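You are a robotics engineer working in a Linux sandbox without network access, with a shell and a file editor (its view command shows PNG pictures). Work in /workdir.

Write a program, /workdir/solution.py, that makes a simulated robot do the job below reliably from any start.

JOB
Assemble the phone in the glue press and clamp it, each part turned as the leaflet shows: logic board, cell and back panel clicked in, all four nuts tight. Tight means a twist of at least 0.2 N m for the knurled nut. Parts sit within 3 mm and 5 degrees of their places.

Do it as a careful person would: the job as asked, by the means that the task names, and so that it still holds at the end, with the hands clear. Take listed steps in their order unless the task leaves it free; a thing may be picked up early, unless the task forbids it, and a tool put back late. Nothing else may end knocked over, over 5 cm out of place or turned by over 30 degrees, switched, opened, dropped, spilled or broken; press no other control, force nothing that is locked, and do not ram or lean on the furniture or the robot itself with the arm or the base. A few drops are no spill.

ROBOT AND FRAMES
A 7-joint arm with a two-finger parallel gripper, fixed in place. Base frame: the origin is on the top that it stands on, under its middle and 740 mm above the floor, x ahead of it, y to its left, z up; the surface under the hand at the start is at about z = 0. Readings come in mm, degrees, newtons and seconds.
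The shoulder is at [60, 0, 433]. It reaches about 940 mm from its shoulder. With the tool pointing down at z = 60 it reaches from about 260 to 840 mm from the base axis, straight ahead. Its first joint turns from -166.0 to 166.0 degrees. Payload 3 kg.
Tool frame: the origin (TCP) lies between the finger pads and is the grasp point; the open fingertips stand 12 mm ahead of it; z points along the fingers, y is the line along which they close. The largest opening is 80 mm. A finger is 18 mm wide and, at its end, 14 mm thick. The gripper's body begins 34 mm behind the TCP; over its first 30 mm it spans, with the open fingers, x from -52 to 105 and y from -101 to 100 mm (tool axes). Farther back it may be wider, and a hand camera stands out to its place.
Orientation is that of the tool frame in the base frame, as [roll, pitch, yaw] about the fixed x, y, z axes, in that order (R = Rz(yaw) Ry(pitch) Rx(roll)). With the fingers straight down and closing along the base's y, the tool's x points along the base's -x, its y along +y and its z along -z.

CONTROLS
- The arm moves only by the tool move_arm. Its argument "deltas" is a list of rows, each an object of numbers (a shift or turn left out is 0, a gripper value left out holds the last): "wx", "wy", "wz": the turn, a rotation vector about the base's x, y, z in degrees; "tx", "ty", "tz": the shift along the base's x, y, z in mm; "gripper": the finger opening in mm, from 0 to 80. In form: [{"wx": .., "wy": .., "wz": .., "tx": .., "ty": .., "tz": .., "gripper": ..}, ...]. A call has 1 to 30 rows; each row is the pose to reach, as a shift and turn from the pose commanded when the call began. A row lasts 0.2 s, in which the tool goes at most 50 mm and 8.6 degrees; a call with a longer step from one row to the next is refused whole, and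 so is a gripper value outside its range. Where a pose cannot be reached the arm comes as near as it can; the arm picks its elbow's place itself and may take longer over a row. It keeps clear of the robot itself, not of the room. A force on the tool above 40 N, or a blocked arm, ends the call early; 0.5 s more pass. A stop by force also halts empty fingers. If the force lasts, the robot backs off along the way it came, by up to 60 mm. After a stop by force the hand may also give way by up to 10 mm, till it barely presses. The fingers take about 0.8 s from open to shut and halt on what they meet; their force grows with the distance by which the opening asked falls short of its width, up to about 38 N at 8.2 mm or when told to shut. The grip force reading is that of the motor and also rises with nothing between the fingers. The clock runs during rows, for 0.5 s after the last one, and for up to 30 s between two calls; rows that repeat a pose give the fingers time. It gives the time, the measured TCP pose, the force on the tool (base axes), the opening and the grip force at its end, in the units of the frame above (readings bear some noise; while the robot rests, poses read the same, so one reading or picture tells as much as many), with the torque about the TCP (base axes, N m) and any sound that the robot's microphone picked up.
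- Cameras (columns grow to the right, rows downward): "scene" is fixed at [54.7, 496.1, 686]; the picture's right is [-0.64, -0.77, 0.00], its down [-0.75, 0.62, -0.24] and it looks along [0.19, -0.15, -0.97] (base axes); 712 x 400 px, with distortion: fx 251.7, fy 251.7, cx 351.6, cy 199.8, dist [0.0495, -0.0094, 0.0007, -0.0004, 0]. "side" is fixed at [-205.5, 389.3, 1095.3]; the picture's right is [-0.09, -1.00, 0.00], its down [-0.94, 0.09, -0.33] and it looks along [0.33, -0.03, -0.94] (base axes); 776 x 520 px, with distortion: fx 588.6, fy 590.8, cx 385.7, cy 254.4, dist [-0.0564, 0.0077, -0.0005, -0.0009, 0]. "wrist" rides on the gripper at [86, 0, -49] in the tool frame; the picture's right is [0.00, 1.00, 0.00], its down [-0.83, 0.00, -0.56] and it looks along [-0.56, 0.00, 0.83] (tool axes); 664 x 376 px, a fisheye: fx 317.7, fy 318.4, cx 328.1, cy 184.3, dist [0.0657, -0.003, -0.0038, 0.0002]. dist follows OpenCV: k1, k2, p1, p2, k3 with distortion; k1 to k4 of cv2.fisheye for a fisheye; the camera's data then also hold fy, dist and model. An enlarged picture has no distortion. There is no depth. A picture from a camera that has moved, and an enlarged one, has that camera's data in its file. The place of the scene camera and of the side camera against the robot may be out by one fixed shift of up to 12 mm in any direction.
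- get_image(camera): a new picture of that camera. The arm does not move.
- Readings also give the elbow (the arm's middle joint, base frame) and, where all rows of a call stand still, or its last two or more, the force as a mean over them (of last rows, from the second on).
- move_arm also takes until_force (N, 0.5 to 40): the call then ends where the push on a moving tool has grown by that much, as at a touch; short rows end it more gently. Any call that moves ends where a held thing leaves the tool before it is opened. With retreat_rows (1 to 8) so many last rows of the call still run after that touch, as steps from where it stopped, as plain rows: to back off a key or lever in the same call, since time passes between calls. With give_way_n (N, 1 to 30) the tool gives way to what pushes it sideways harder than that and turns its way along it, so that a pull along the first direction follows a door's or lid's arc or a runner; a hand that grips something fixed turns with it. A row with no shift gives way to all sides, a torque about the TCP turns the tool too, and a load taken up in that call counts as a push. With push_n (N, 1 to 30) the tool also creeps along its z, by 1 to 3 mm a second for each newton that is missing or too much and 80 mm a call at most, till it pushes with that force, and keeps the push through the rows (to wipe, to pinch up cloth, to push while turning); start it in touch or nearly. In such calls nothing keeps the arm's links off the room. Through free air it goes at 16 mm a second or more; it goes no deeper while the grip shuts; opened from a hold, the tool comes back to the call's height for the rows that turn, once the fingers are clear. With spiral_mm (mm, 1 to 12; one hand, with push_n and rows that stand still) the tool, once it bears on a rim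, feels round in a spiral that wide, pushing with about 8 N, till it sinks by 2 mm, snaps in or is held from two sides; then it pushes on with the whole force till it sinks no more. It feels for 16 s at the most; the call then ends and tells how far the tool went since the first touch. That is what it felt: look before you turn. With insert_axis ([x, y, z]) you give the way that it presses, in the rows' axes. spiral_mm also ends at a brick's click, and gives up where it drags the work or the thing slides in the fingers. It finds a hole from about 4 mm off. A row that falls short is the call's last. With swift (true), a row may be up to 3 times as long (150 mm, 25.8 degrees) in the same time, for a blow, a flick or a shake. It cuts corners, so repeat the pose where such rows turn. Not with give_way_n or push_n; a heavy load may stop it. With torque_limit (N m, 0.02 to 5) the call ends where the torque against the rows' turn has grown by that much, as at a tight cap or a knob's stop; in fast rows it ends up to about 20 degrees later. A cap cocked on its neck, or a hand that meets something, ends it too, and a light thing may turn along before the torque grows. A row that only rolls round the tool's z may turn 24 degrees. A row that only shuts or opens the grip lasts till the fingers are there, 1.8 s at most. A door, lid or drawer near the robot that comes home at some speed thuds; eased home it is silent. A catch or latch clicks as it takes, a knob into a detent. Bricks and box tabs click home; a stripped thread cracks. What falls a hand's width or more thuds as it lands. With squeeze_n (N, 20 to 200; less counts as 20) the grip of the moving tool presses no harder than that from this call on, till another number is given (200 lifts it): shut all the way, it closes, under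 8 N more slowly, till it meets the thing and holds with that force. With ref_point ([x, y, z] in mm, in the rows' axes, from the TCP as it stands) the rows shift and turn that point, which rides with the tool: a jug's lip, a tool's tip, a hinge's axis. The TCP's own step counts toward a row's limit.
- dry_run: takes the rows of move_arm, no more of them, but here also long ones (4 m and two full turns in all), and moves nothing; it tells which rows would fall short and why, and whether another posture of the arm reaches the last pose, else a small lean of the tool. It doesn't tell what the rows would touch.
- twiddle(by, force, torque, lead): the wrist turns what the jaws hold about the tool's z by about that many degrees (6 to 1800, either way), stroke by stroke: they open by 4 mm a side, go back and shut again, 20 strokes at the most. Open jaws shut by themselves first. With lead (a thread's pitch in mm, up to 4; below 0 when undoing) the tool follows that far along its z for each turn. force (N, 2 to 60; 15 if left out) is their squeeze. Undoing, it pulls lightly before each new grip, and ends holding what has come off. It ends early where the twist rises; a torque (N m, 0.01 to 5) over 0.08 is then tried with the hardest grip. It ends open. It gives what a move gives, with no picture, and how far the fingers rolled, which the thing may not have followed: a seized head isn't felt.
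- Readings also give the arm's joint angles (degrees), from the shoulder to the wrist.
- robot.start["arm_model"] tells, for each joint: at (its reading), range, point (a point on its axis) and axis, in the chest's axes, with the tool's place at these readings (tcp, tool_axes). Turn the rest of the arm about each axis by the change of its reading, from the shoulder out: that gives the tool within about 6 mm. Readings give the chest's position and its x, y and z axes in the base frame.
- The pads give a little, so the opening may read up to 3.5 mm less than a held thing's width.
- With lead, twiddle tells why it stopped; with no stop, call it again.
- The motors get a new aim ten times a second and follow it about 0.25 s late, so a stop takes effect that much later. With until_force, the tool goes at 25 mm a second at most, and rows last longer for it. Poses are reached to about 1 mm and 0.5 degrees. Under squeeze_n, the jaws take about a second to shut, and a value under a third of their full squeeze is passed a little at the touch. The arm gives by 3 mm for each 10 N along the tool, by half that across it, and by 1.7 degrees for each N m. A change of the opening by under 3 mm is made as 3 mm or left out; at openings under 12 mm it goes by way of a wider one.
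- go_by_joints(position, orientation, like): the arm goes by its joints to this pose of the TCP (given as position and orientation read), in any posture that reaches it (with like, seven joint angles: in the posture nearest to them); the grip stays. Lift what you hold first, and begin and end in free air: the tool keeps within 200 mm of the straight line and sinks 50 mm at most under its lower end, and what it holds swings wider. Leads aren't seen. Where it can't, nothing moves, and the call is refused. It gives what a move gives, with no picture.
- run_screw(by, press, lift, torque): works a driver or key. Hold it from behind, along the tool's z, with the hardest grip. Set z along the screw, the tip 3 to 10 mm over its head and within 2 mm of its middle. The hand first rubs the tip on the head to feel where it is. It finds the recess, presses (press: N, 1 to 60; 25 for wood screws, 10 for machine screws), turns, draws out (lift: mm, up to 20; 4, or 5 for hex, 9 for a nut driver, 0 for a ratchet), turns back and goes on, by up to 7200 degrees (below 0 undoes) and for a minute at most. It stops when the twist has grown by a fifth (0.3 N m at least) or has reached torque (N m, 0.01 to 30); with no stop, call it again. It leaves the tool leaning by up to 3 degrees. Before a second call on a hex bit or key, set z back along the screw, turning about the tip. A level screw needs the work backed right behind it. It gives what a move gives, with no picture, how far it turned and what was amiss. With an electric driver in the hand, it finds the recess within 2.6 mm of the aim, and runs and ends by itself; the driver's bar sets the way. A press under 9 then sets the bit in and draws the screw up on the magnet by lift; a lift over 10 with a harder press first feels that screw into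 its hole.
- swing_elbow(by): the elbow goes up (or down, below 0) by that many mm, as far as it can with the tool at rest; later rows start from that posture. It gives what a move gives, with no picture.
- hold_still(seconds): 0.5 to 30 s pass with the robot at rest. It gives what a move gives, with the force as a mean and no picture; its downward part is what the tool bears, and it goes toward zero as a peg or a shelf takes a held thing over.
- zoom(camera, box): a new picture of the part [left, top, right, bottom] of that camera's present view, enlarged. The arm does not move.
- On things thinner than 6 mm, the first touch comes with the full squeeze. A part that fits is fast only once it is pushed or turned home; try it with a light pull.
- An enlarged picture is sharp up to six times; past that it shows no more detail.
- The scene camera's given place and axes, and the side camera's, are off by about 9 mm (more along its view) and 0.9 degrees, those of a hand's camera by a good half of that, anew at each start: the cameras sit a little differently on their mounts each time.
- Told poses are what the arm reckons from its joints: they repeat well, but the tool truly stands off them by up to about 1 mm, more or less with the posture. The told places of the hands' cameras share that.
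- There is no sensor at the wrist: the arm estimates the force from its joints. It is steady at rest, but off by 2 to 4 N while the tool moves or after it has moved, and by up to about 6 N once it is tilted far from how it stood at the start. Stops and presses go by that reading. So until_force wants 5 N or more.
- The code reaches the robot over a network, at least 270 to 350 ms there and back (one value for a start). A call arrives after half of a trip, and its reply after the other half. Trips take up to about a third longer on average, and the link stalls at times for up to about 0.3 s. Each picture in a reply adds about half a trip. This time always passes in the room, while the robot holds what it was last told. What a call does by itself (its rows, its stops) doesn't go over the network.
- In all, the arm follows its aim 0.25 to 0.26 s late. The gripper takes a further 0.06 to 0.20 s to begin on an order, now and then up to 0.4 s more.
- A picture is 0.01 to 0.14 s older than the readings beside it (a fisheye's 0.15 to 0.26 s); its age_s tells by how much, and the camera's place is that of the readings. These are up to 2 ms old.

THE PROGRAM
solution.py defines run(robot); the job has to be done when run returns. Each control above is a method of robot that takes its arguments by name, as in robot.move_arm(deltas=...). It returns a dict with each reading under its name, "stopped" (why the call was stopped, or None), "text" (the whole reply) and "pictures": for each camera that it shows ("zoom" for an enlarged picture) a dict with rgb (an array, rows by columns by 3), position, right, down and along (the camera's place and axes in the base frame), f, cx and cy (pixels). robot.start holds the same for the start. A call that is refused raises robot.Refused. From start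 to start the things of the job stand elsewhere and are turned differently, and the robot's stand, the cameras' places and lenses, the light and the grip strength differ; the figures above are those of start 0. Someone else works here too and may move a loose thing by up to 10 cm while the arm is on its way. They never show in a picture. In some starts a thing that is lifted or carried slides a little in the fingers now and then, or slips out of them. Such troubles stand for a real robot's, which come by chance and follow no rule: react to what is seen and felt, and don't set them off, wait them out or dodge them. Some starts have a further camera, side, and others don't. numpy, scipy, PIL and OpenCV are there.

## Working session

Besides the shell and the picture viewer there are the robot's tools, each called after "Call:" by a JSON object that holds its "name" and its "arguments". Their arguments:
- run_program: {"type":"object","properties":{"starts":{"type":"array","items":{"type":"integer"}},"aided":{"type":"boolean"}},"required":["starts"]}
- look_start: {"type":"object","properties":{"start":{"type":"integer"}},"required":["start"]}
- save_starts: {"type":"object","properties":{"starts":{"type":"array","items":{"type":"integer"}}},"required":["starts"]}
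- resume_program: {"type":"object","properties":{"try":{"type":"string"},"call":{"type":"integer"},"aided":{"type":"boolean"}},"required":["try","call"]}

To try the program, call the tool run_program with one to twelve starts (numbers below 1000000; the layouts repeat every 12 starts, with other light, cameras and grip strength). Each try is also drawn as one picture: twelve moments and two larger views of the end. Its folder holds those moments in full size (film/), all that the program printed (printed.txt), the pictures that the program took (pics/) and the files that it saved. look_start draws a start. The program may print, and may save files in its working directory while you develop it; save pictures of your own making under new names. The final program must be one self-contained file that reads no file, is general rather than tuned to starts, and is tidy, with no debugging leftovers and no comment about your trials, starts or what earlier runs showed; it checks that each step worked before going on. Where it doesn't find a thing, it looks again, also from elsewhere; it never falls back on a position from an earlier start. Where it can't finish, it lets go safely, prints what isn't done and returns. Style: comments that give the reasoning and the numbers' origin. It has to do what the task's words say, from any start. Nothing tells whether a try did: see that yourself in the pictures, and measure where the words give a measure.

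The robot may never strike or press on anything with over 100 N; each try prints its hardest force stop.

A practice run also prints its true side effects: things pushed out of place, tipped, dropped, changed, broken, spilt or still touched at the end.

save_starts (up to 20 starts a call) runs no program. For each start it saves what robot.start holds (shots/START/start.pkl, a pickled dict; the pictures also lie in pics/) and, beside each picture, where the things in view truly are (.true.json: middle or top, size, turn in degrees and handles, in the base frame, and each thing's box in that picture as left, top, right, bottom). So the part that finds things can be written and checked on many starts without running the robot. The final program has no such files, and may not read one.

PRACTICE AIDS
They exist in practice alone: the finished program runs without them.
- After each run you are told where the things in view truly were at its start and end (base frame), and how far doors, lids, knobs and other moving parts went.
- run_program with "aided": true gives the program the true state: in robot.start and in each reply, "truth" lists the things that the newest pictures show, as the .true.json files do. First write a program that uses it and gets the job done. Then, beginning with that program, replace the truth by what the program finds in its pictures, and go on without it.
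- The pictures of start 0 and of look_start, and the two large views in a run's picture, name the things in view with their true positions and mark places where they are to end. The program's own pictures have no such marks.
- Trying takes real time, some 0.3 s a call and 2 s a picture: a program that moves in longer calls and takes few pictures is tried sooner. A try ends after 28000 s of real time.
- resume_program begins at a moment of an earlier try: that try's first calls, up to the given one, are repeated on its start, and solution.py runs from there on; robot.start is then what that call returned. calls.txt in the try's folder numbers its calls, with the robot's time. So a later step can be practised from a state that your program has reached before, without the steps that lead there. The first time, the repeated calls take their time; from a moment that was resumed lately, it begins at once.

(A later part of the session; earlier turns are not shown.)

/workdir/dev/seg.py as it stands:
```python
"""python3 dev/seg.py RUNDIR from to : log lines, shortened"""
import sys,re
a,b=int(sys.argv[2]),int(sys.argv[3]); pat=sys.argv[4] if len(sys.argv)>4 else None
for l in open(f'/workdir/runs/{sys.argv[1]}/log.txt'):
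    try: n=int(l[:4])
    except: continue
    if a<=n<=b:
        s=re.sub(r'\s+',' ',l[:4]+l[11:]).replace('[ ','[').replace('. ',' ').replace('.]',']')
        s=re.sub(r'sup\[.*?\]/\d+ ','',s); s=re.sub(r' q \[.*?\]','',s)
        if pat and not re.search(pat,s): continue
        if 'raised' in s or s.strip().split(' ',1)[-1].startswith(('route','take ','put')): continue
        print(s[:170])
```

Call:
{"name": "run_program", "arguments": {"starts": [60,61,62,63,64,65,66,67,68,69,70,71], "aided": true}}

```text
start 60: the program ran to its end; ended at 2030 s after 984 calls; force stops 0; side effects: none; picture: runs/033_start60/film.png
truly, at the start (base frame, mm): phone chassis middle [252.0, 654.0, 20.0], turned -77.0 degrees; rear camera middle [97.0, 659.0, 18.0], turned -77.0 degrees; buzzer motor middle [111.0, 600.0, 18.0], turned -77.0 degrees; ringer speaker middle [151.0, 671.0, 18.0], turned -77.0 degrees; port board middle [169.0, 614.0, 18.0], turned -77.0 degrees; pressure plate middle [351.0, 190.0, 21.0], turned -90.0 degrees; clamp bar middle [228.0, 230.0, 21.0], turned -90.0 degrees; clamp bar middle [228.0, 160.0, 21.0], turned -90.0 degrees; stop sleeve middle [326.0, -76.0, 12.0], turned 137.0 degrees; stop sleeve middle [296.0, 285.0, 12.0], turned 148.0 degrees; stop sleeve middle [299.0, 123.0, 20.0], turned 136.0 degrees; stop sleeve middle [65.0, 328.0, 12.0], turned 145.0 degrees; logic board middle [86.0, 728.0, 18.0], turned -77.0 degrees; pouch cell middle [79.0, 803.0, 18.0], turned -77.0 degrees; back panel middle [216.0, 809.0, 17.0], turned -77.0 degrees; knurled nut middle [51.0, 241.0, 7.0], turned 12.0 degrees
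truly, at the end (base frame, mm): phone chassis middle [231.0, 400.0, 19.0], turned -90.0 degrees; rear camera middle [250.0, 453.0, 20.0], turned -90.0 degrees; buzzer motor middle [251.0, 435.0, 20.0], turned -90.0 degrees; ringer speaker middle [215.0, 349.0, 20.0], turned -90.0 degrees; port board middle [243.0, 349.0, 20.0], turned -89.0 degrees; pressure plate middle [231.0, 399.0, 30.0], turned -90.0 degrees; clamp bar middle [231.0, 439.0, 40.0], turned -90.0 degrees; clamp bar middle [230.0, 363.0, 40.0], turned -90.0 degrees; stop sleeve middle [184.0, 438.0, 24.0], turned -124.0 degrees; stop sleeve middle [278.0, 439.0, 24.0], turned -173.0 degrees; stop sleeve middle [277.0, 362.0, 24.0], turned 15.0 degrees; stop sleeve middle [184.0, 362.0, 24.0], turned -85.0 degrees; logic board middle [223.0, 443.0, 20.0], turned -90.0 degrees; pouch cell middle [231.0, 392.0, 20.0], turned -90.0 degrees; back panel middle [231.0, 400.0, 24.0], turned -90.0 degrees; knurled nut middle [278.0, 362.0, 52.0], turned -42.0 degrees
Done.

start 61: the program ran to its end; ended at 2255 s after 1040 calls; force stops 2, the hardest at 40 N; side effects: none; picture: runs/033_start61/film.png
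truly, at the start (base frame, mm): phone chassis middle [682.0, 224.0, 20.0], turned -138.0 degrees; rear camera middle [611.0, 363.0, 18.0], turned -138.0 degrees; buzzer motor middle [567.0, 323.0, 18.0], turned -138.0 degrees; ringer speaker middle [648.0, 322.0, 18.0], turned -138.0 degrees; port board middle [607.0, 278.0, 18.0], turned -138.0 degrees; pressure plate middle [383.0, -114.0, 21.0], turned -135.0 degrees; clamp bar middle [324.0, 2.0, 21.0], turned -135.0 degrees; clamp bar middle [274.0, -48.0, 21.0], turned -135.0 degrees; stop sleeve middle [308.0, -391.0, 12.0], turned -63.0 degrees; stop sleeve middle [324.0, -354.0, 12.0], turned 73.0 degrees; stop sleeve middle [225.0, -216.0, 20.0], turned 83.0 degrees; stop sleeve middle [509.0, -56.0, 12.0], turned 39.0 degrees; logic board middle [667.0, 406.0, 18.0], turned -138.0 degrees; pouch cell middle [729.0, 448.0, 18.0], turned -138.0 degrees; back panel middle [801.0, 331.0, 17.0], turned -138.0 degrees; knurled nut middle [374.0, 216.0, 7.0], turned 47.0 degrees
truly, at the end (base frame, mm): phone chassis middle [446.0, 120.0, 19.0], turned -135.0 degrees; rear camera middle [497.0, 143.0, 20.0], turned -135.0 degrees; buzzer motor middle [485.0, 131.0, 20.0], turned -135.0 degrees; ringer speaker middle [398.0, 96.0, 20.0], turned -134.0 degrees; port board middle [418.0, 76.0, 20.0], turned -135.0 degrees; pressure plate middle [446.0, 120.0, 30.0], turned -135.0 degrees; clamp bar middle [473.0, 146.0, 40.0], turned -135.0 degrees; clamp bar middle [418.0, 93.0, 40.0], turned -135.0 degrees; stop sleeve middle [386.0, 126.0, 24.0], turned 127.0 degrees; stop sleeve middle [505.0, 113.0, 24.0], turned -107.0 degrees; stop sleeve middle [452.0, 59.0, 24.0], turned 174.0 degrees; stop sleeve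 middle [440.0, 180.0, 24.0], turned 10.0 degrees; logic board middle [471.0, 156.0, 20.0], turned -135.0 degrees; pouch cell middle [441.0, 114.0, 20.0], turned -135.0 degrees; back panel middle [446.0, 120.0, 24.0], turned -135.0 degrees; knurled nut middle [506.0, 113.0, 52.0], turned -101.0 degrees
sleeve in its place: the fingers did not shut on it
sleeve in its place: it is not where it was seen
Done.

start 62: the program ran to its end; ended at 2073 s after 1056 calls; force stops 1, the hardest at 40 N; side effects: none; picture: runs/033_start62/film.png
truly, at the start (base frame, mm): phone chassis middle [652.0, -318.0, 20.0], turned -174.0 degrees; rear camera middle [675.0, -164.0, 18.0], turned -174.0 degrees; buzzer motor middle [616.0, -171.0, 18.0], turned -174.0 degrees; ringer speaker middle [681.0, -219.0, 18.0], turned -174.0 degrees; port board middle [622.0, -231.0, 18.0], turned -174.0 degrees; pressure plate middle [240.0, -351.0, 21.0], turned -180.0 degrees; clamp bar middle [280.0, -228.0, 21.0], turned 180.0 degrees; clamp bar middle [210.0, -228.0, 21.0], turned 180.0 degrees; stop sleeve middle [391.0, -130.0, 12.0], turned 85.0 degrees; stop sleeve middle [113.0, -368.0, 20.0], turned 128.0 degrees; stop sleeve middle [384.0, -80.0, 12.0], turned 74.0 degrees; stop sleeve middle [193.0, -539.0, 12.0], turned -15.0 degrees; logic board middle [745.0, -162.0, 18.0], turned -174.0 degrees; pouch cell middle [821.0, -164.0, 18.0], turned -174.0 degrees; back panel middle [811.0, -300.0, 17.0], turned -174.0 degrees; knurled nut middle [211.0, -423.0, 7.0], turned 32.0 degrees
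truly, at the end (base frame, mm): phone chassis middle [450.0, -231.0, 19.0], turned -180.0 degrees; rear camera middle [503.0, -250.0, 20.0], turned -180.0 degrees; buzzer motor middle [485.0, -250.0, 20.0], turned 180.0 degrees; ringer speaker middle [399.0, -215.0, 20.0], turned -180.0 degrees; port board middle [399.0, -243.0, 20.0], turned -179.0 degrees; pressure plate middle [450.0, -230.0, 30.0], turned 180.0 degrees; clamp bar middle [488.0, -231.0, 40.0], turned 180.0 degrees; clamp bar middle [413.0, -231.0, 40.0], turned 180.0 degrees; stop sleeve middle [413.0, -184.0, 24.0], turned 35.0 degrees; stop sleeve middle [412.0, -279.0, 24.0], turned 48.0 degrees; stop sleeve middle [489.0, -184.0, 24.0], turned 171.0 degrees; stop sleeve middle [488.0, -278.0, 24.0], turned 96.0 degrees; logic board middle [493.0, -223.0, 20.0], turned -180.0 degrees; pouch cell middle [442.0, -231.0, 20.0], turned -180.0 degrees; back panel middle [450.0, -231.0, 24.0], turned -180.0 degrees; knurled nut middle [488.0, -184.0, 51.0], turned 108.0 degrees
chassis in its place: it has slipped out of the fingers
pressure plate in its place: it has slipped out of the fingers
pressure plate in its place: it has slipped out of the fingers
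sleeve in its place: it has slipped out of the fingers
Done.

start 63: the program ran to its end; ended at 2236 s after 1059 calls; force stops 1, the hardest at 40 N; side effects: none; picture: runs/033_start63/film.png
truly, at the start (base frame, mm): phone chassis middle [616.0, 286.0, 20.0], turned -146.0 degrees; rear camera middle [567.0, 433.0, 18.0], turned -146.0 degrees; buzzer motor middle [517.0, 400.0, 18.0], turned -146.0 degrees; ringer speaker middle [597.0, 387.0, 18.0], turned -146.0 degrees; port board middle [550.0, 350.0, 18.0], turned -146.0 degrees; pressure plate middle [383.0, -114.0, 21.0], turned -135.0 degrees; clamp bar middle [324.0, 1.0, 21.0], turned -135.0 degrees; clamp bar middle [274.0, -48.0, 21.0], turned -135.0 degrees; stop sleeve middle [349.0, 204.0, 12.0], turned -115.0 degrees; stop sleeve middle [415.0, -351.0, 12.0], turned 114.0 degrees; stop sleeve middle [516.0, -71.0, 12.0], turned 146.0 degrees; stop sleeve middle [221.0, -69.0, 20.0], turned 25.0 degrees; logic board middle [628.0, 467.0, 18.0], turned -146.0 degrees; pouch cell middle [696.0, 500.0, 18.0], turned -146.0 degrees; back panel middle [750.0, 374.0, 17.0], turned -146.0 degrees; knurled nut middle [158.0, -316.0, 7.0], turned 125.0 degrees
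truly, at the end (base frame, mm): phone chassis middle [446.0, 120.0, 19.0], turned -135.0 degrees; rear camera middle [498.0, 143.0, 20.0], turned -135.0 degrees; buzzer motor middle [485.0, 131.0, 20.0], turned -135.0 degrees; ringer speaker middle [399.0, 95.0, 20.0], turned -135.0 degrees; port board middle [418.0, 76.0, 20.0], turned -136.0 degrees; pressure plate middle [447.0, 120.0, 30.0], turned -135.0 degrees; clamp bar middle [473.0, 146.0, 40.0], turned -135.0 degrees; clamp bar middle [418.0, 93.0, 40.0], turned -135.0 degrees; stop sleeve middle [506.0, 113.0, 24.0], turned 65.0 degrees; stop sleeve middle [386.0, 127.0, 24.0], turned -76.0 degrees; stop sleeve middle [439.0, 180.0, 24.0], turned -14.0 degrees; stop sleeve middle [452.0, 60.0, 24.0], turned -36.0 degrees; logic board middle [471.0, 156.0, 20.0], turned -135.0 degrees; pouch cell middle [441.0, 114.0, 20.0], turned -135.0 degrees; back panel middle [446.0, 120.0, 24.0], turned -135.0 degrees; knurled nut middle [506.0, 113.0, 51.0], turned -125.0 degrees
sleeve in its place: the fingers did not shut on it
sleeve in its place: it is not where it was seen
Done.

start 64: the program ran to its end; ended at 2049 s after 973 calls; force stops 0; side effects: none; picture: runs/033_start64/film.png
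truly, at the start (base frame, mm): phone chassis middle [657.0, -341.0, 20.0], turned -159.0 degrees; rear camera middle [641.0, -186.0, 18.0], turned -159.0 degrees; buzzer motor middle [585.0, -207.0, 18.0], turned -159.0 degrees; ringer speaker middle [660.0, -237.0, 18.0], turned -159.0 degrees; port board middle [606.0, -263.0, 18.0], turned -159.0 degrees; pressure plate middle [161.0, -348.0, 21.0], turned 180.0 degrees; clamp bar middle [202.0, -226.0, 21.0], turned 180.0 degrees; clamp bar middle [132.0, -225.0, 21.0], turned 180.0 degrees; stop sleeve middle [274.0, -124.0, 12.0], turned 56.0 degrees; stop sleeve middle [169.0, -425.0, 12.0], turned -84.0 degrees; stop sleeve middle [413.0, -364.0, 12.0], turned -153.0 degrees; stop sleeve middle [342.0, -418.0, 12.0], turned -36.0 degrees; logic board middle [708.0, -166.0, 18.0], turned -159.0 degrees; pouch cell middle [782.0, -149.0, 18.0], turned -159.0 degrees; back panel middle [806.0, -284.0, 17.0], turned -159.0 degrees; knurled nut middle [213.0, -74.0, 7.0], turned 2.0 degrees
truly, at the end (base frame, mm): phone chassis middle [400.0, -232.0, 19.0], turned 180.0 degrees; rear camera middle [453.0, -251.0, 21.0], turned -180.0 degrees; buzzer motor middle [435.0, -252.0, 20.0], turned 180.0 degrees; ringer speaker middle [350.0, -215.0, 20.0], turned 180.0 degrees; port board middle [349.0, -243.0, 20.0], turned 179.0 degrees; pressure plate middle [400.0, -231.0, 30.0], turned 180.0 degrees; clamp bar middle [439.0, -232.0, 40.0], turned -180.0 degrees; clamp bar middle [361.0, -230.0, 40.0], turned 180.0 degrees; stop sleeve middle [362.0, -278.0, 24.0], turned -4.0 degrees; stop sleeve middle [438.0, -279.0, 24.0], turned -95.0 degrees; stop sleeve middle [362.0, -184.0, 24.0], turned 57.0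 degrees; stop sleeve middle [438.0, -184.0, 24.0], turned 165.0 degrees; logic board middle [443.0, -224.0, 20.0], turned -180.0 degrees; pouch cell middle [393.0, -232.0, 20.0], turned -180.0 degrees; back panel middle [400.0, -232.0, 24.0], turned -180.0 degrees; knurled nut middle [438.0, -184.0, 51.0], turned -80.0 degrees
Done.

start 65: the program ran to its end; ended at 2152 s after 1046 calls; force stops 2, the hardest at 40 N; side effects: none; picture: runs/033_start65/film.png
truly, at the start (base frame, mm): phone chassis middle [723.0, 246.0, 20.0], turned -114.0 degrees; rear camera middle [602.0, 344.0, 18.0], turned -114.0 degrees; buzzer motor middle [578.0, 289.0, 18.0], turned -114.0 degrees; ringer speaker middle [653.0, 321.0, 18.0], turned -114.0 degrees; port board middle [633.0, 265.0, 18.0], turned -114.0 degrees; pressure plate middle [386.0, -116.0, 21.0], turned -136.0 degrees; clamp bar middle [329.0, 1.0, 21.0], turned -136.0 degrees; clamp bar middle [279.0, -48.0, 21.0], turned -136.0 degrees; stop sleeve middle [396.0, -222.0, 12.0], turned 25.0 degrees; stop sleeve middle [165.0, 48.0, 12.0], turned -55.0 degrees; stop sleeve middle [269.0, -84.0, 20.0], turned 42.0 degrees; stop sleeve middle [289.0, -141.0, 20.0], turned -154.0 degrees; logic board middle [636.0, 406.0, 18.0], turned -114.0 degrees; pouch cell middle [676.0, 470.0, 18.0], turned -114.0 degrees; back panel middle [788.0, 392.0, 17.0], turned -114.0 degrees; knurled nut middle [239.0, 136.0, 7.0], turned -165.0 degrees
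truly, at the end (base frame, mm): phone chassis middle [446.0, 120.0, 19.0], turned -135.0 degrees; rear camera middle [498.0, 143.0, 20.0], turned -135.0 degrees; buzzer motor middle [485.0, 130.0, 20.0], turned -136.0 degrees; ringer speaker middle [399.0, 95.0, 20.0], turned -135.0 degrees; port board middle [418.0, 75.0, 20.0], turned -135.0 degrees; pressure plate middle [447.0, 119.0, 30.0], turned -135.0 degrees; clamp bar middle [473.0, 147.0, 40.0], turned -135.0 degrees; clamp bar middle [419.0, 93.0, 40.0], turned -135.0 degrees; stop sleeve middle [506.0, 113.0, 24.0], turned -175.0 degrees; stop sleeve middle [452.0, 60.0, 24.0], turned -85.0 degrees; stop sleeve middle [440.0, 180.0, 24.0], turned -8.0 degrees; stop sleeve middle [387.0, 126.0, 24.0], turned 80.0 degrees; logic board middle [471.0, 156.0, 20.0], turned -135.0 degrees; pouch cell middle [441.0, 114.0, 20.0], turned -135.0 degrees; back panel middle [446.0, 120.0, 24.0], turned -135.0 degrees; knurled nut middle [506.0, 113.0, 52.0], turned 137.0 degrees
chassis in its place: it has slipped out of the fingers
nut in its place: it has slipped out of the fingers
Done.

start 66: the program ran to its end; ended at 2079 s after 985 calls; force stops 0; side effects: none; picture: runs/033_start66/film.png
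truly, at the start (base frame, mm): phone chassis middle [723.0, 215.0, 20.0], turned -111.0 degrees; rear camera middle [598.0, 307.0, 18.0], turned -111.0 degrees; buzzer motor middle [576.0, 251.0, 18.0], turned -111.0 degrees; ringer speaker middle [649.0, 287.0, 18.0], turned -111.0 degrees; port board middle [632.0, 229.0, 18.0], turned -111.0 degrees; pressure plate middle [380.0, -97.0, 21.0], turned -133.0 degrees; clamp bar middle [317.0, 16.0, 21.0], turned -133.0 degrees; clamp bar middle [269.0, -36.0, 21.0], turned -133.0 degrees; stop sleeve middle [494.0, -50.0, 12.0], turned -67.0 degrees; stop sleeve middle [444.0, -171.0, 12.0], turned -44.0 degrees; stop sleeve middle [476.0, -6.0, 12.0], turned -92.0 degrees; stop sleeve middle [167.0, -271.0, 12.0], turned -39.0 degrees; logic board middle [628.0, 371.0, 18.0], turned -111.0 degrees; pouch cell middle [665.0, 437.0, 18.0], turned -111.0 degrees; back panel middle [781.0, 364.0, 17.0], turned -111.0 degrees; knurled nut middle [282.0, -206.0, 15.0], turned 157.0 degrees
truly, at the end (base frame, mm): phone chassis middle [446.0, 119.0, 19.0], turned -135.0 degrees; rear camera middle [498.0, 142.0, 20.0], turned -135.0 degrees; buzzer motor middle [485.0, 130.0, 20.0], turned -135.0 degrees; ringer speaker middle [399.0, 95.0, 20.0], turned -135.0 degrees; port board middle [418.0, 75.0, 20.0], turned -135.0 degrees; pressure plate middle [447.0, 119.0, 30.0], turned -135.0 degrees; clamp bar middle [473.0, 146.0, 40.0], turned -135.0 degrees; clamp bar middle [420.0, 93.0, 40.0], turned -135.0 degrees; stop sleeve middle [386.0, 127.0, 24.0], turned 163.0 degrees; stop sleeve middle [506.0, 113.0, 24.0], turned 126.0 degrees; stop sleeve middle [439.0, 179.0, 24.0], turned 128.0 degrees; stop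 sleeve middle [453.0, 60.0, 24.0], turned -119.0 degrees; logic board middle [471.0, 155.0, 20.0], turned -136.0 degrees; pouch cell middle [441.0, 113.0, 20.0], turned -135.0 degrees; back panel middle [446.0, 119.0, 24.0], turned -135.0 degrees; knurled nut middle [506.0, 113.0, 52.0], turned 101.0 degrees
Done.

start 67: the program ran to its end; ended at 2337 s after 1130 calls; force stops 1, the hardest at 40 N; side effects: none; picture: runs/033_start67/film.png
truly, at the start (base frame, mm): phone chassis middle [369.0, 43.0, 20.0], turned -93.0 degrees; rear camera middle [221.0, 92.0, 18.0], turned -93.0 degrees; buzzer motor middle [218.0, 32.0, 18.0], turned -93.0 degrees; ringer speaker middle [276.0, 89.0, 18.0], turned -93.0 degrees; port board middle [278.0, 28.0, 18.0], turned -93.0 degrees; pressure plate middle [256.0, -460.0, 21.0], turned -105.0 degrees; clamp bar middle [147.0, -390.0, 21.0], turned -105.0 degrees; clamp bar middle [129.0, -458.0, 21.0], turned -105.0 degrees; stop sleeve middle [412.0, -558.0, 12.0], turned 34.0 degrees; stop sleeve middle [392.0, -244.0, 12.0], turned 152.0 degrees; stop sleeve middle [328.0, -296.0, 12.0], turned 104.0 degrees; stop sleeve middle [181.0, -434.0, 20.0], turned 59.0 degrees; logic board middle [230.0, 161.0, 18.0], turned -93.0 degrees; pouch cell middle [245.0, 236.0, 18.0], turned -93.0 degrees; back panel middle [378.0, 203.0, 17.0], turned -93.0 degrees; knurled nut middle [418.0, -705.0, 7.0], turned -102.0 degrees
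truly, at the end (base frame, mm): phone chassis middle [231.0, -200.0, 19.0], turned -90.0 degrees; rear camera middle [250.0, -147.0, 20.0], turned -90.0 degrees; buzzer motor middle [250.0, -165.0, 20.0], turned -90.0 degrees; ringer speaker middle [215.0, -250.0, 20.0], turned -90.0 degrees; port board middle [242.0, -250.0, 20.0], turned -90.0 degrees; pressure plate middle [232.0, -199.0, 30.0], turned -90.0 degrees; clamp bar middle [230.0, -162.0, 40.0], turned -90.0 degrees; clamp bar middle [230.0, -239.0, 40.0], turned -90.0 degrees; stop sleeve middle [279.0, -162.0, 24.0], turned 144.0 degrees; stop sleeve middle [278.0, -238.0, 24.0], turned -168.0 degrees; stop sleeve middle [184.0, -238.0, 24.0], turned -26.0 degrees; stop sleeve middle [184.0, -162.0, 24.0], turned 139.0 degrees; logic board middle [223.0, -157.0, 20.0], turned -90.0 degrees; pouch cell middle [231.0, -208.0, 20.0], turned -90.0 degrees; back panel middle [231.0, -200.0, 24.0], turned -90.0 degrees; knurled nut middle [184.0, -162.0, 51.0], turned 175.0 degrees
nut in its place: the fingers did not shut on it
nut in its place: it is not where it was seen
nut in its place: it has slipped out of the fingers
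Done.

start 68: the program ran to its end; ended at 2711 s after 1420 calls; force stops 0; side effects: none; picture: runs/033_start68/film.png
truly, at the start (base frame, mm): phone chassis middle [371.0, 118.0, 20.0], turned -80.0 degrees; rear camera middle [216.0, 133.0, 18.0], turned -80.0 degrees; buzzer motor middle [226.0, 73.0, 18.0], turned -80.0 degrees; ringer speaker middle [271.0, 142.0, 18.0], turned -80.0 degrees; port board middle [285.0, 83.0, 18.0], turned -80.0 degrees; pressure plate middle [241.0, -304.0, 21.0], turned -95.0 degrees; clamp bar middle [122.0, -254.0, 21.0], turned -95.0 degrees; clamp bar middle [116.0, -323.0, 21.0], turned -95.0 degrees; stop sleeve middle [404.0, -514.0, 12.0], turned -70.0 degrees; stop sleeve middle [412.0, -65.0, 12.0], turned -33.0 degrees; stop sleeve middle [497.0, -519.0, 12.0], turned 47.0 degrees; stop sleeve middle [239.0, -388.0, 20.0], turned -140.0 degrees; logic board middle [210.0, 202.0, 18.0], turned -80.0 degrees; pouch cell middle [207.0, 278.0, 18.0], turned -80.0 degrees; back panel middle [344.0, 276.0, 17.0], turned -80.0 degrees; knurled nut middle [318.0, -543.0, 7.0], turned 177.0 degrees
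truly, at the end (base frame, mm): phone chassis middle [231.0, -100.0, 19.0], turned -90.0 degrees; rear camera middle [251.0, -47.0, 20.0], turned -90.0 degrees; buzzer motor middle [250.0, -65.0, 20.0], turned -90.0 degrees; ringer speaker middle [215.0, -151.0, 20.0], turned -90.0 degrees; port board middle [242.0, -151.0, 20.0], turned -91.0 degrees; pressure plate middle [230.0, -100.0, 30.0], turned -90.0 degrees; clamp bar middle [231.0, -139.0, 40.0], turned -90.0 degrees; clamp bar middle [231.0, -62.0, 40.0], turned -90.0 degrees; stop sleeve middle [279.0, -62.0, 24.0], turned 2.0 degrees; stop sleeve middle [277.0, -138.0, 24.0], turned 35.0 degrees; stop sleeve middle [184.0, -139.0, 24.0], turned 78.0 degrees; stop sleeve middle [184.0, -62.0, 24.0], turned -54.0 degrees; logic board middle [223.0, -57.0, 20.0], turned -90.0 degrees; pouch cell middle [231.0, -108.0, 20.0], turned -90.0 degrees; back panel middle [231.0, -100.0, 24.0], turned -90.0 degrees; knurled nut middle [278.0, -138.0, 51.0], turned -177.0 degrees
chassis in its place: it has to be taken another way
chassis in its place: it has to be taken another way
camera in its place: it is not where it was seen
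sleeve in its place: it has to be taken another way
sleeve in its place: it has slipped out of the fingers
solution.py:2446: UserWarning: Gimbal lock detected. Setting third angle to zero since it is not possible to uniquely determine all angles.
  said=post and post(r,*a,**k)
sleeve in its place: it has to be taken another way
Done.

start 69: the program ran to its end; ended at 2545 s after 1234 calls; force stops 3, the hardest at 42 N; side effects: none; picture: runs/033_start69/film.png
truly, at the start (base frame, mm): phone chassis middle [713.0, -267.0, 20.0], turned -166.0 degrees; rear camera middle [716.0, -112.0, 18.0], turned -166.0 degrees; buzzer motor middle [658.0, -126.0, 18.0], turned -166.0 degrees; ringer speaker middle [729.0, -165.0, 18.0], turned -166.0 degrees; port board middle [672.0, -184.0, 18.0], turned -166.0 degrees; pressure plate middle [240.0, -351.0, 21.0], turned 180.0 degrees; clamp bar middle [280.0, -228.0, 21.0], turned 180.0 degrees; clamp bar middle [210.0, -228.0, 21.0], turned 180.0 degrees; stop sleeve middle [466.0, -385.0, 12.0], turned -150.0 degrees; stop sleeve middle [495.0, -83.0, 12.0], turned 56.0 degrees; stop sleeve middle [-36.0, -203.0, 12.0], turned 164.0 degrees; stop sleeve middle [515.0, -350.0, 12.0], turned -122.0 degrees; logic board middle [785.0, -100.0, 18.0], turned -166.0 degrees; pouch cell middle [860.0, -92.0, 18.0], turned -166.0 degrees; back panel middle [868.0, -229.0, 17.0], turned -166.0 degrees; knurled nut middle [18.0, -520.0, 7.0], turned -76.0 degrees
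truly, at the end (base frame, mm): phone chassis middle [450.0, -232.0, 19.0], turned 180.0 degrees; rear camera middle [503.0, -251.0, 20.0], turned -180.0 degrees; buzzer motor middle [485.0, -251.0, 20.0], turned 180.0 degrees; ringer speaker middle [399.0, -216.0, 20.0], turned 180.0 degrees; port board middle [400.0, -243.0, 20.0], turned 179.0 degrees; pressure plate middle [450.0, -231.0, 30.0], turned 180.0 degrees; clamp bar middle [488.0, -231.0, 40.0], turned -180.0 degrees; clamp bar middle [412.0, -231.0, 40.0], turned 180.0 degrees; stop sleeve middle [488.0, -279.0, 24.0], turned -130.0 degrees; stop sleeve middle [488.0, -185.0, 24.0], turned -115.0 degrees; stop sleeve middle [411.0, -278.0, 24.0], turned 154.0 degrees; stop sleeve middle [412.0, -184.0, 24.0], turned 158.0 degrees; logic board middle [493.0, -224.0, 20.0], turned 180.0 degrees; pouch cell middle [443.0, -232.0, 20.0], turned 180.0 degrees; back panel middle [450.0, -232.0, 24.0], turned 180.0 degrees; knurled nut middle [488.0, -278.0, 52.0], turned 58.0 degrees
back panel in its place: it does not go home
Done.

start 70: the program ran to its end; ended at 1020 s after 450 calls; force stops 5, the hardest at 40 N; side effects: none; picture: runs/033_start70/film.png
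truly, at the start (base frame, mm): phone chassis middle [646.0, -262.0, 20.0], turned 177.0 degrees; rear camera middle [692.0, -114.0, 18.0], turned 177.0 degrees; buzzer motor middle [633.0, -112.0, 18.0], turned 177.0 degrees; ringer speaker middle [690.0, -169.0, 18.0], turned 177.0 degrees; port board middle [630.0, -171.0, 18.0], turned 177.0 degrees; pressure plate middle [200.0, -338.0, 21.0], turned 178.0 degrees; clamp bar middle [244.0, -216.0, 21.0], turned 178.0 degrees; clamp bar middle [174.0, -214.0, 21.0], turned 178.0 degrees; stop sleeve middle [342.0, -329.0, 12.0], turned 112.0 degrees; stop sleeve middle [337.0, -286.0, 12.0], turned 37.0 degrees; stop sleeve middle [379.0, -377.0, 12.0], turned 62.0 degrees; stop sleeve middle [133.0, -195.0, 20.0], turned 44.0 degrees; logic board middle [762.0, -123.0, 18.0], turned 177.0 degrees; pouch cell middle [837.0, -136.0, 18.0], turned 177.0 degrees; back panel middle [805.0, -270.0, 17.0], turned 177.0 degrees; knurled nut middle [295.0, -81.0, 7.0], turned -39.0 degrees
truly, at the end (base frame, mm): phone chassis middle [449.0, -231.0, 19.0], turned 180.0 degrees; rear camera middle [502.0, -251.0, 20.0], turned 180.0 degrees; buzzer motor middle [484.0, -251.0, 20.0], turned -180.0 degrees; ringer speaker middle [398.0, -215.0, 20.0], turned 180.0 degrees; port board middle [630.0, -171.0, 18.0], turned 177.0 degrees; pressure plate middle [200.0, -338.0, 21.0], turned 178.0 degrees; clamp bar middle [244.0, -216.0, 21.0], turned 178.0 degrees; clamp bar middle [174.0, -214.0, 21.0], turned 178.0 degrees; stop sleeve middle [342.0, -329.0, 12.0], turned 112.0 degrees; stop sleeve middle [337.0, -286.0, 12.0], turned 37.0 degrees; stop sleeve middle [379.0, -377.0, 12.0], turned 62.0 degrees;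 stop sleeve middle [133.0, -195.0, 20.0], turned 44.0 degrees; logic board middle [762.0, -123.0, 18.0], turned 177.0 degrees; pouch cell middle [837.0, -136.0, 18.0], turned 177.0 degrees; back panel middle [805.0, -270.0, 17.0], turned 177.0 degrees; knurled nut middle [295.0, -81.0, 7.0], turned -39.0 degrees
camera in its place: it is not where it was seen
speaker in its place: it does not lie in its seat
speaker in its place: it does not lie in its seat
speaker in its place: it had to be dragged clear
speaker in its place: it had to be dragged clear
speaker in its place: it had to be dragged clear
speaker in its place: it had to be dragged clear
speaker in its place: it had to be dragged clear
speaker in its place: it had to be dragged clear
speaker in its place: it had to be dragged clear
speaker in its place: it had to be dragged clear
speaker in its place: it had to be dragged clear
speaker in its place: it had to be dragged clear
speaker in its place: it had to be dragged clear
speaker in its place: it had to be dragged clear
speaker in its place: it had to be dragged clear
speaker in its place: it had to be dragged clear
gave up on: speaker in its place
Not done: speaker in its place, port board in its place, logic board in its place, cell in its place, back panel in its place, pressure plate in its place, sleeve in its place, sleeve in its place, sleeve in its place, sleeve in its place, bar in its place, bar in its place, nut in its place, nut in its place, nut in its place, nut in its place, nut tight, nut tight, nut tight, nut tight, nut tight, nut tight, nut tight, nut tight

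start 71: the program ran to its end; ended at 2178 s after 1073 calls; force stops 1, the hardest at 40 N; side effects: none; picture: runs/033_start71/film.png
truly, at the start (base frame, mm): phone chassis middle [608.0, 250.0, 20.0], turned -135.0 degrees; rear camera middle [530.0, 385.0, 18.0], turned -135.0 degrees; buzzer motor middle [488.0, 342.0, 18.0], turned -135.0 degrees; ringer speaker middle [569.0, 346.0, 18.0], turned -135.0 degrees; port board middle [530.0, 300.0, 18.0], turned -135.0 degrees; pressure plate middle [383.0, -114.0, 21.0], turned -135.0 degrees; clamp bar middle [324.0, 2.0, 21.0], turned -135.0 degrees; clamp bar middle [274.0, -48.0, 21.0], turned -135.0 degrees; stop sleeve middle [313.0, 144.0, 12.0], turned -78.0 degrees; stop sleeve middle [404.0, -166.0, 12.0], turned 12.0 degrees; stop sleeve middle [523.0, 3.0, 12.0], turned 21.0 degrees; stop sleeve middle [315.0, 60.0, 20.0], turned -103.0 degrees; logic board middle [583.0, 431.0, 18.0], turned -135.0 degrees; pouch cell middle [643.0, 477.0, 18.0], turned -135.0 degrees; back panel middle [721.0, 363.0, 17.0], turned -135.0 degrees; knurled nut middle [276.0, -290.0, 8.0], turned -54.0 degrees
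truly, at the end (base frame, mm): phone chassis middle [447.0, 120.0, 19.0], turned -135.0 degrees; rear camera middle [498.0, 143.0, 20.0], turned -135.0 degrees; buzzer motor middle [485.0, 130.0, 20.0], turned -135.0 degrees; ringer speaker middle [399.0, 95.0, 20.0], turned -135.0 degrees; port board middle [418.0, 76.0, 20.0], turned -135.0 degrees; pressure plate middle [447.0, 119.0, 30.0], turned -135.0 degrees; clamp bar middle [473.0, 147.0, 40.0], turned -135.0 degrees; clamp bar middle [419.0, 92.0, 40.0], turned 45.0 degrees; stop sleeve middle [440.0, 180.0, 24.0], turned 82.0 degrees; stop sleeve middle [506.0, 114.0, 24.0], turned 2.0 degrees; stop sleeve middle [387.0, 127.0, 24.0], turned -130.0 degrees; stop sleeve middle [452.0, 60.0, 24.0], turned -163.0 degrees; logic board middle [472.0, 156.0, 20.0], turned -135.0 degrees; pouch cell middle [441.0, 114.0, 20.0], turned -135.0 degrees; back panel middle [447.0, 120.0, 24.0], turned -135.0 degrees; knurled nut middle [506.0, 113.0, 51.0], turned 144.0 degrees
bar in its place: it has slipped out of the fingers
bar in its place: it has slipped out of the fingers
nut in its place: it has slipped out of the fingers
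Done.
```

```bash
cd /workdir; python3 dev/seg.py 033_start70 150 290 | grep -v "move_arm along\|settle" | head -48; wc -l /tmp/made.txt; grep -c cost /tmp/made.txt
```

```text
 151 measure_hold -> True [151] [-1 0.32 0.84 0.19 -0.08 0.32] sure 0.00 
 152 measure_press -> True [149, 152] [450.26 -232.78 0.75 -179.47] sure 0.00 
 156 release [0.15 0.17 7.65 0.13 -0.23 0.09] 
 159 inspect -> [159] [-0.79 -4.22 4.43 -4.05 0.4 0.28] sure 0.78 
 159 way_to_touch -> cost 0.0 lean 0 drop 0.0 [-35.2 20 37 -180 0 120 ] 
 164 touch -> 22.95 
 165 stands_proud -> False 
 165 == done buzzer in its place real 579 cpu 81 
 165 way_to_take -> cost 4.7 lean 0 drop 0.0 w 17.10 [-0 -0 14 180 0 -90] 
 168 measure -> True [168] [689.31 -170.05 17.07 -0.01 0.02 177.73] sure 0.90 
 170 measure -> True [168, 170] [689.89 -169.91 17.07 -0.67 0.08 177.79] sure 0.93 
 175 grasp -> gap 16.10 17.10 36.80 
 175 way_to_put -> cost 4.7 lean 0 drop 11.7 
 179 measure_hold -> True [179] [-1.19 0.18 0.07 0.18 -0 0.09] sure 0.00 
 180 measure_press -> True [177, 180] [450.35 -232.22 0.31 -179.45] sure 0.00 
 186 release [-0.09 0.19 11.83 -0.09 0.07 0.03] 
 189 inspect -> [189] None sure 0.22 
 193 measure_press -> True [191, 193] [450.3 -231.81 0.45 -179.42] sure 0.00 
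 193 inspect -> [191, 193] None sure 0.25 
 195 seek speaker [399.33 -215.83 18.45] 
 199 locate -> [197, 199] [399 -216 21] [403 -216 25] t1 merit 0.57 TRUE [402 -216 23] t0 y-176 [5s] 
 199 seek -> FOUND [403 -216 25] 1 TRUE [402 -216 23] t0 y-176 sure 0.00 [6s] 
 199 way_to_take -> NONE w 0 
 199 way_to_take -> NONE w 0 
 203 measure -> True [201, 203] [402.84 -216.42 21.74 -0.21 0.29 -175.38] sure 0.90 TRUE [402 -216 23] t0 y-176 
 204 inspect -> [204] None sure 0.25 
 208 measure_press -> True [206, 208] [450.36 -231.61 0.4 -179.44] sure 0.00 
 208 inspect -> [206, 208] None sure 0.25 
 210 seek speaker [399.41 -215.6 18.4 ] 
 214 locate -> [212, 214] [399 -216 21] [403 -217 24] t1 merit 0.58 TRUE [402 -216 23] t0 y-176 [5s] 
 214 seek -> FOUND [403 -217 24] 1 TRUE [402 -216 23] t0 y-176 sure 0.00 [5s] 
 214 way_to_take -> NONE w 0 
 214 way_to_take -> NONE w 0 
 218 measure -> True [216, 218] [402.92 -216.61 21.41 -0.23 0.11 -175.52] sure 0.87 TRUE [402 -216 23] t0 y-176 
 218 way_to_take -> NONE w 0 
 218 way_to_take -> NONE w 0 
 218 drag 
 218 way_to_touch -> cost 1.3 lean 0 drop 0.0 [42.3 -15.8 37.5 180 0 123.9] 
 218 slide [38.96 -15.69 0 ] 
 223 ! move_arm stopped in row 4: the force on the tool passed its limit at 40 N (the readings are from after the stop); the commanded pose is now the measured one [408.2
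 223 touch -> 25.30 
 226 seek speaker [441.88 -232.3 21.41] 
 230 locate -> [228, 230] [442 -232 24] [418 -217 13] t36 merit -0.00 TRUE [401 -215 22] t10 y-180 [5s] 
 234 leads [232, 234] 
 234 locate -> [232, 234] [398 -210 16] [401 -215 22] t12 merit 0.42 TRUE [401 -215 22] t10 y-180 [5s] 
 234 leads -> [[401.0, -215.0, 22.0]] [31s] 
 238 locate -> [236, 238] [401 -215 22] [401 -216 24] t1 merit 0.62 TRUE [401 -215 22] t10 y-180 [6s] 
 238 seek -> FOUND [401 -216 24] 1 TRUE [401 -215 22] t10 y-180 sure 0.00 [42s] 
87 /tmp/made.txt
3
```

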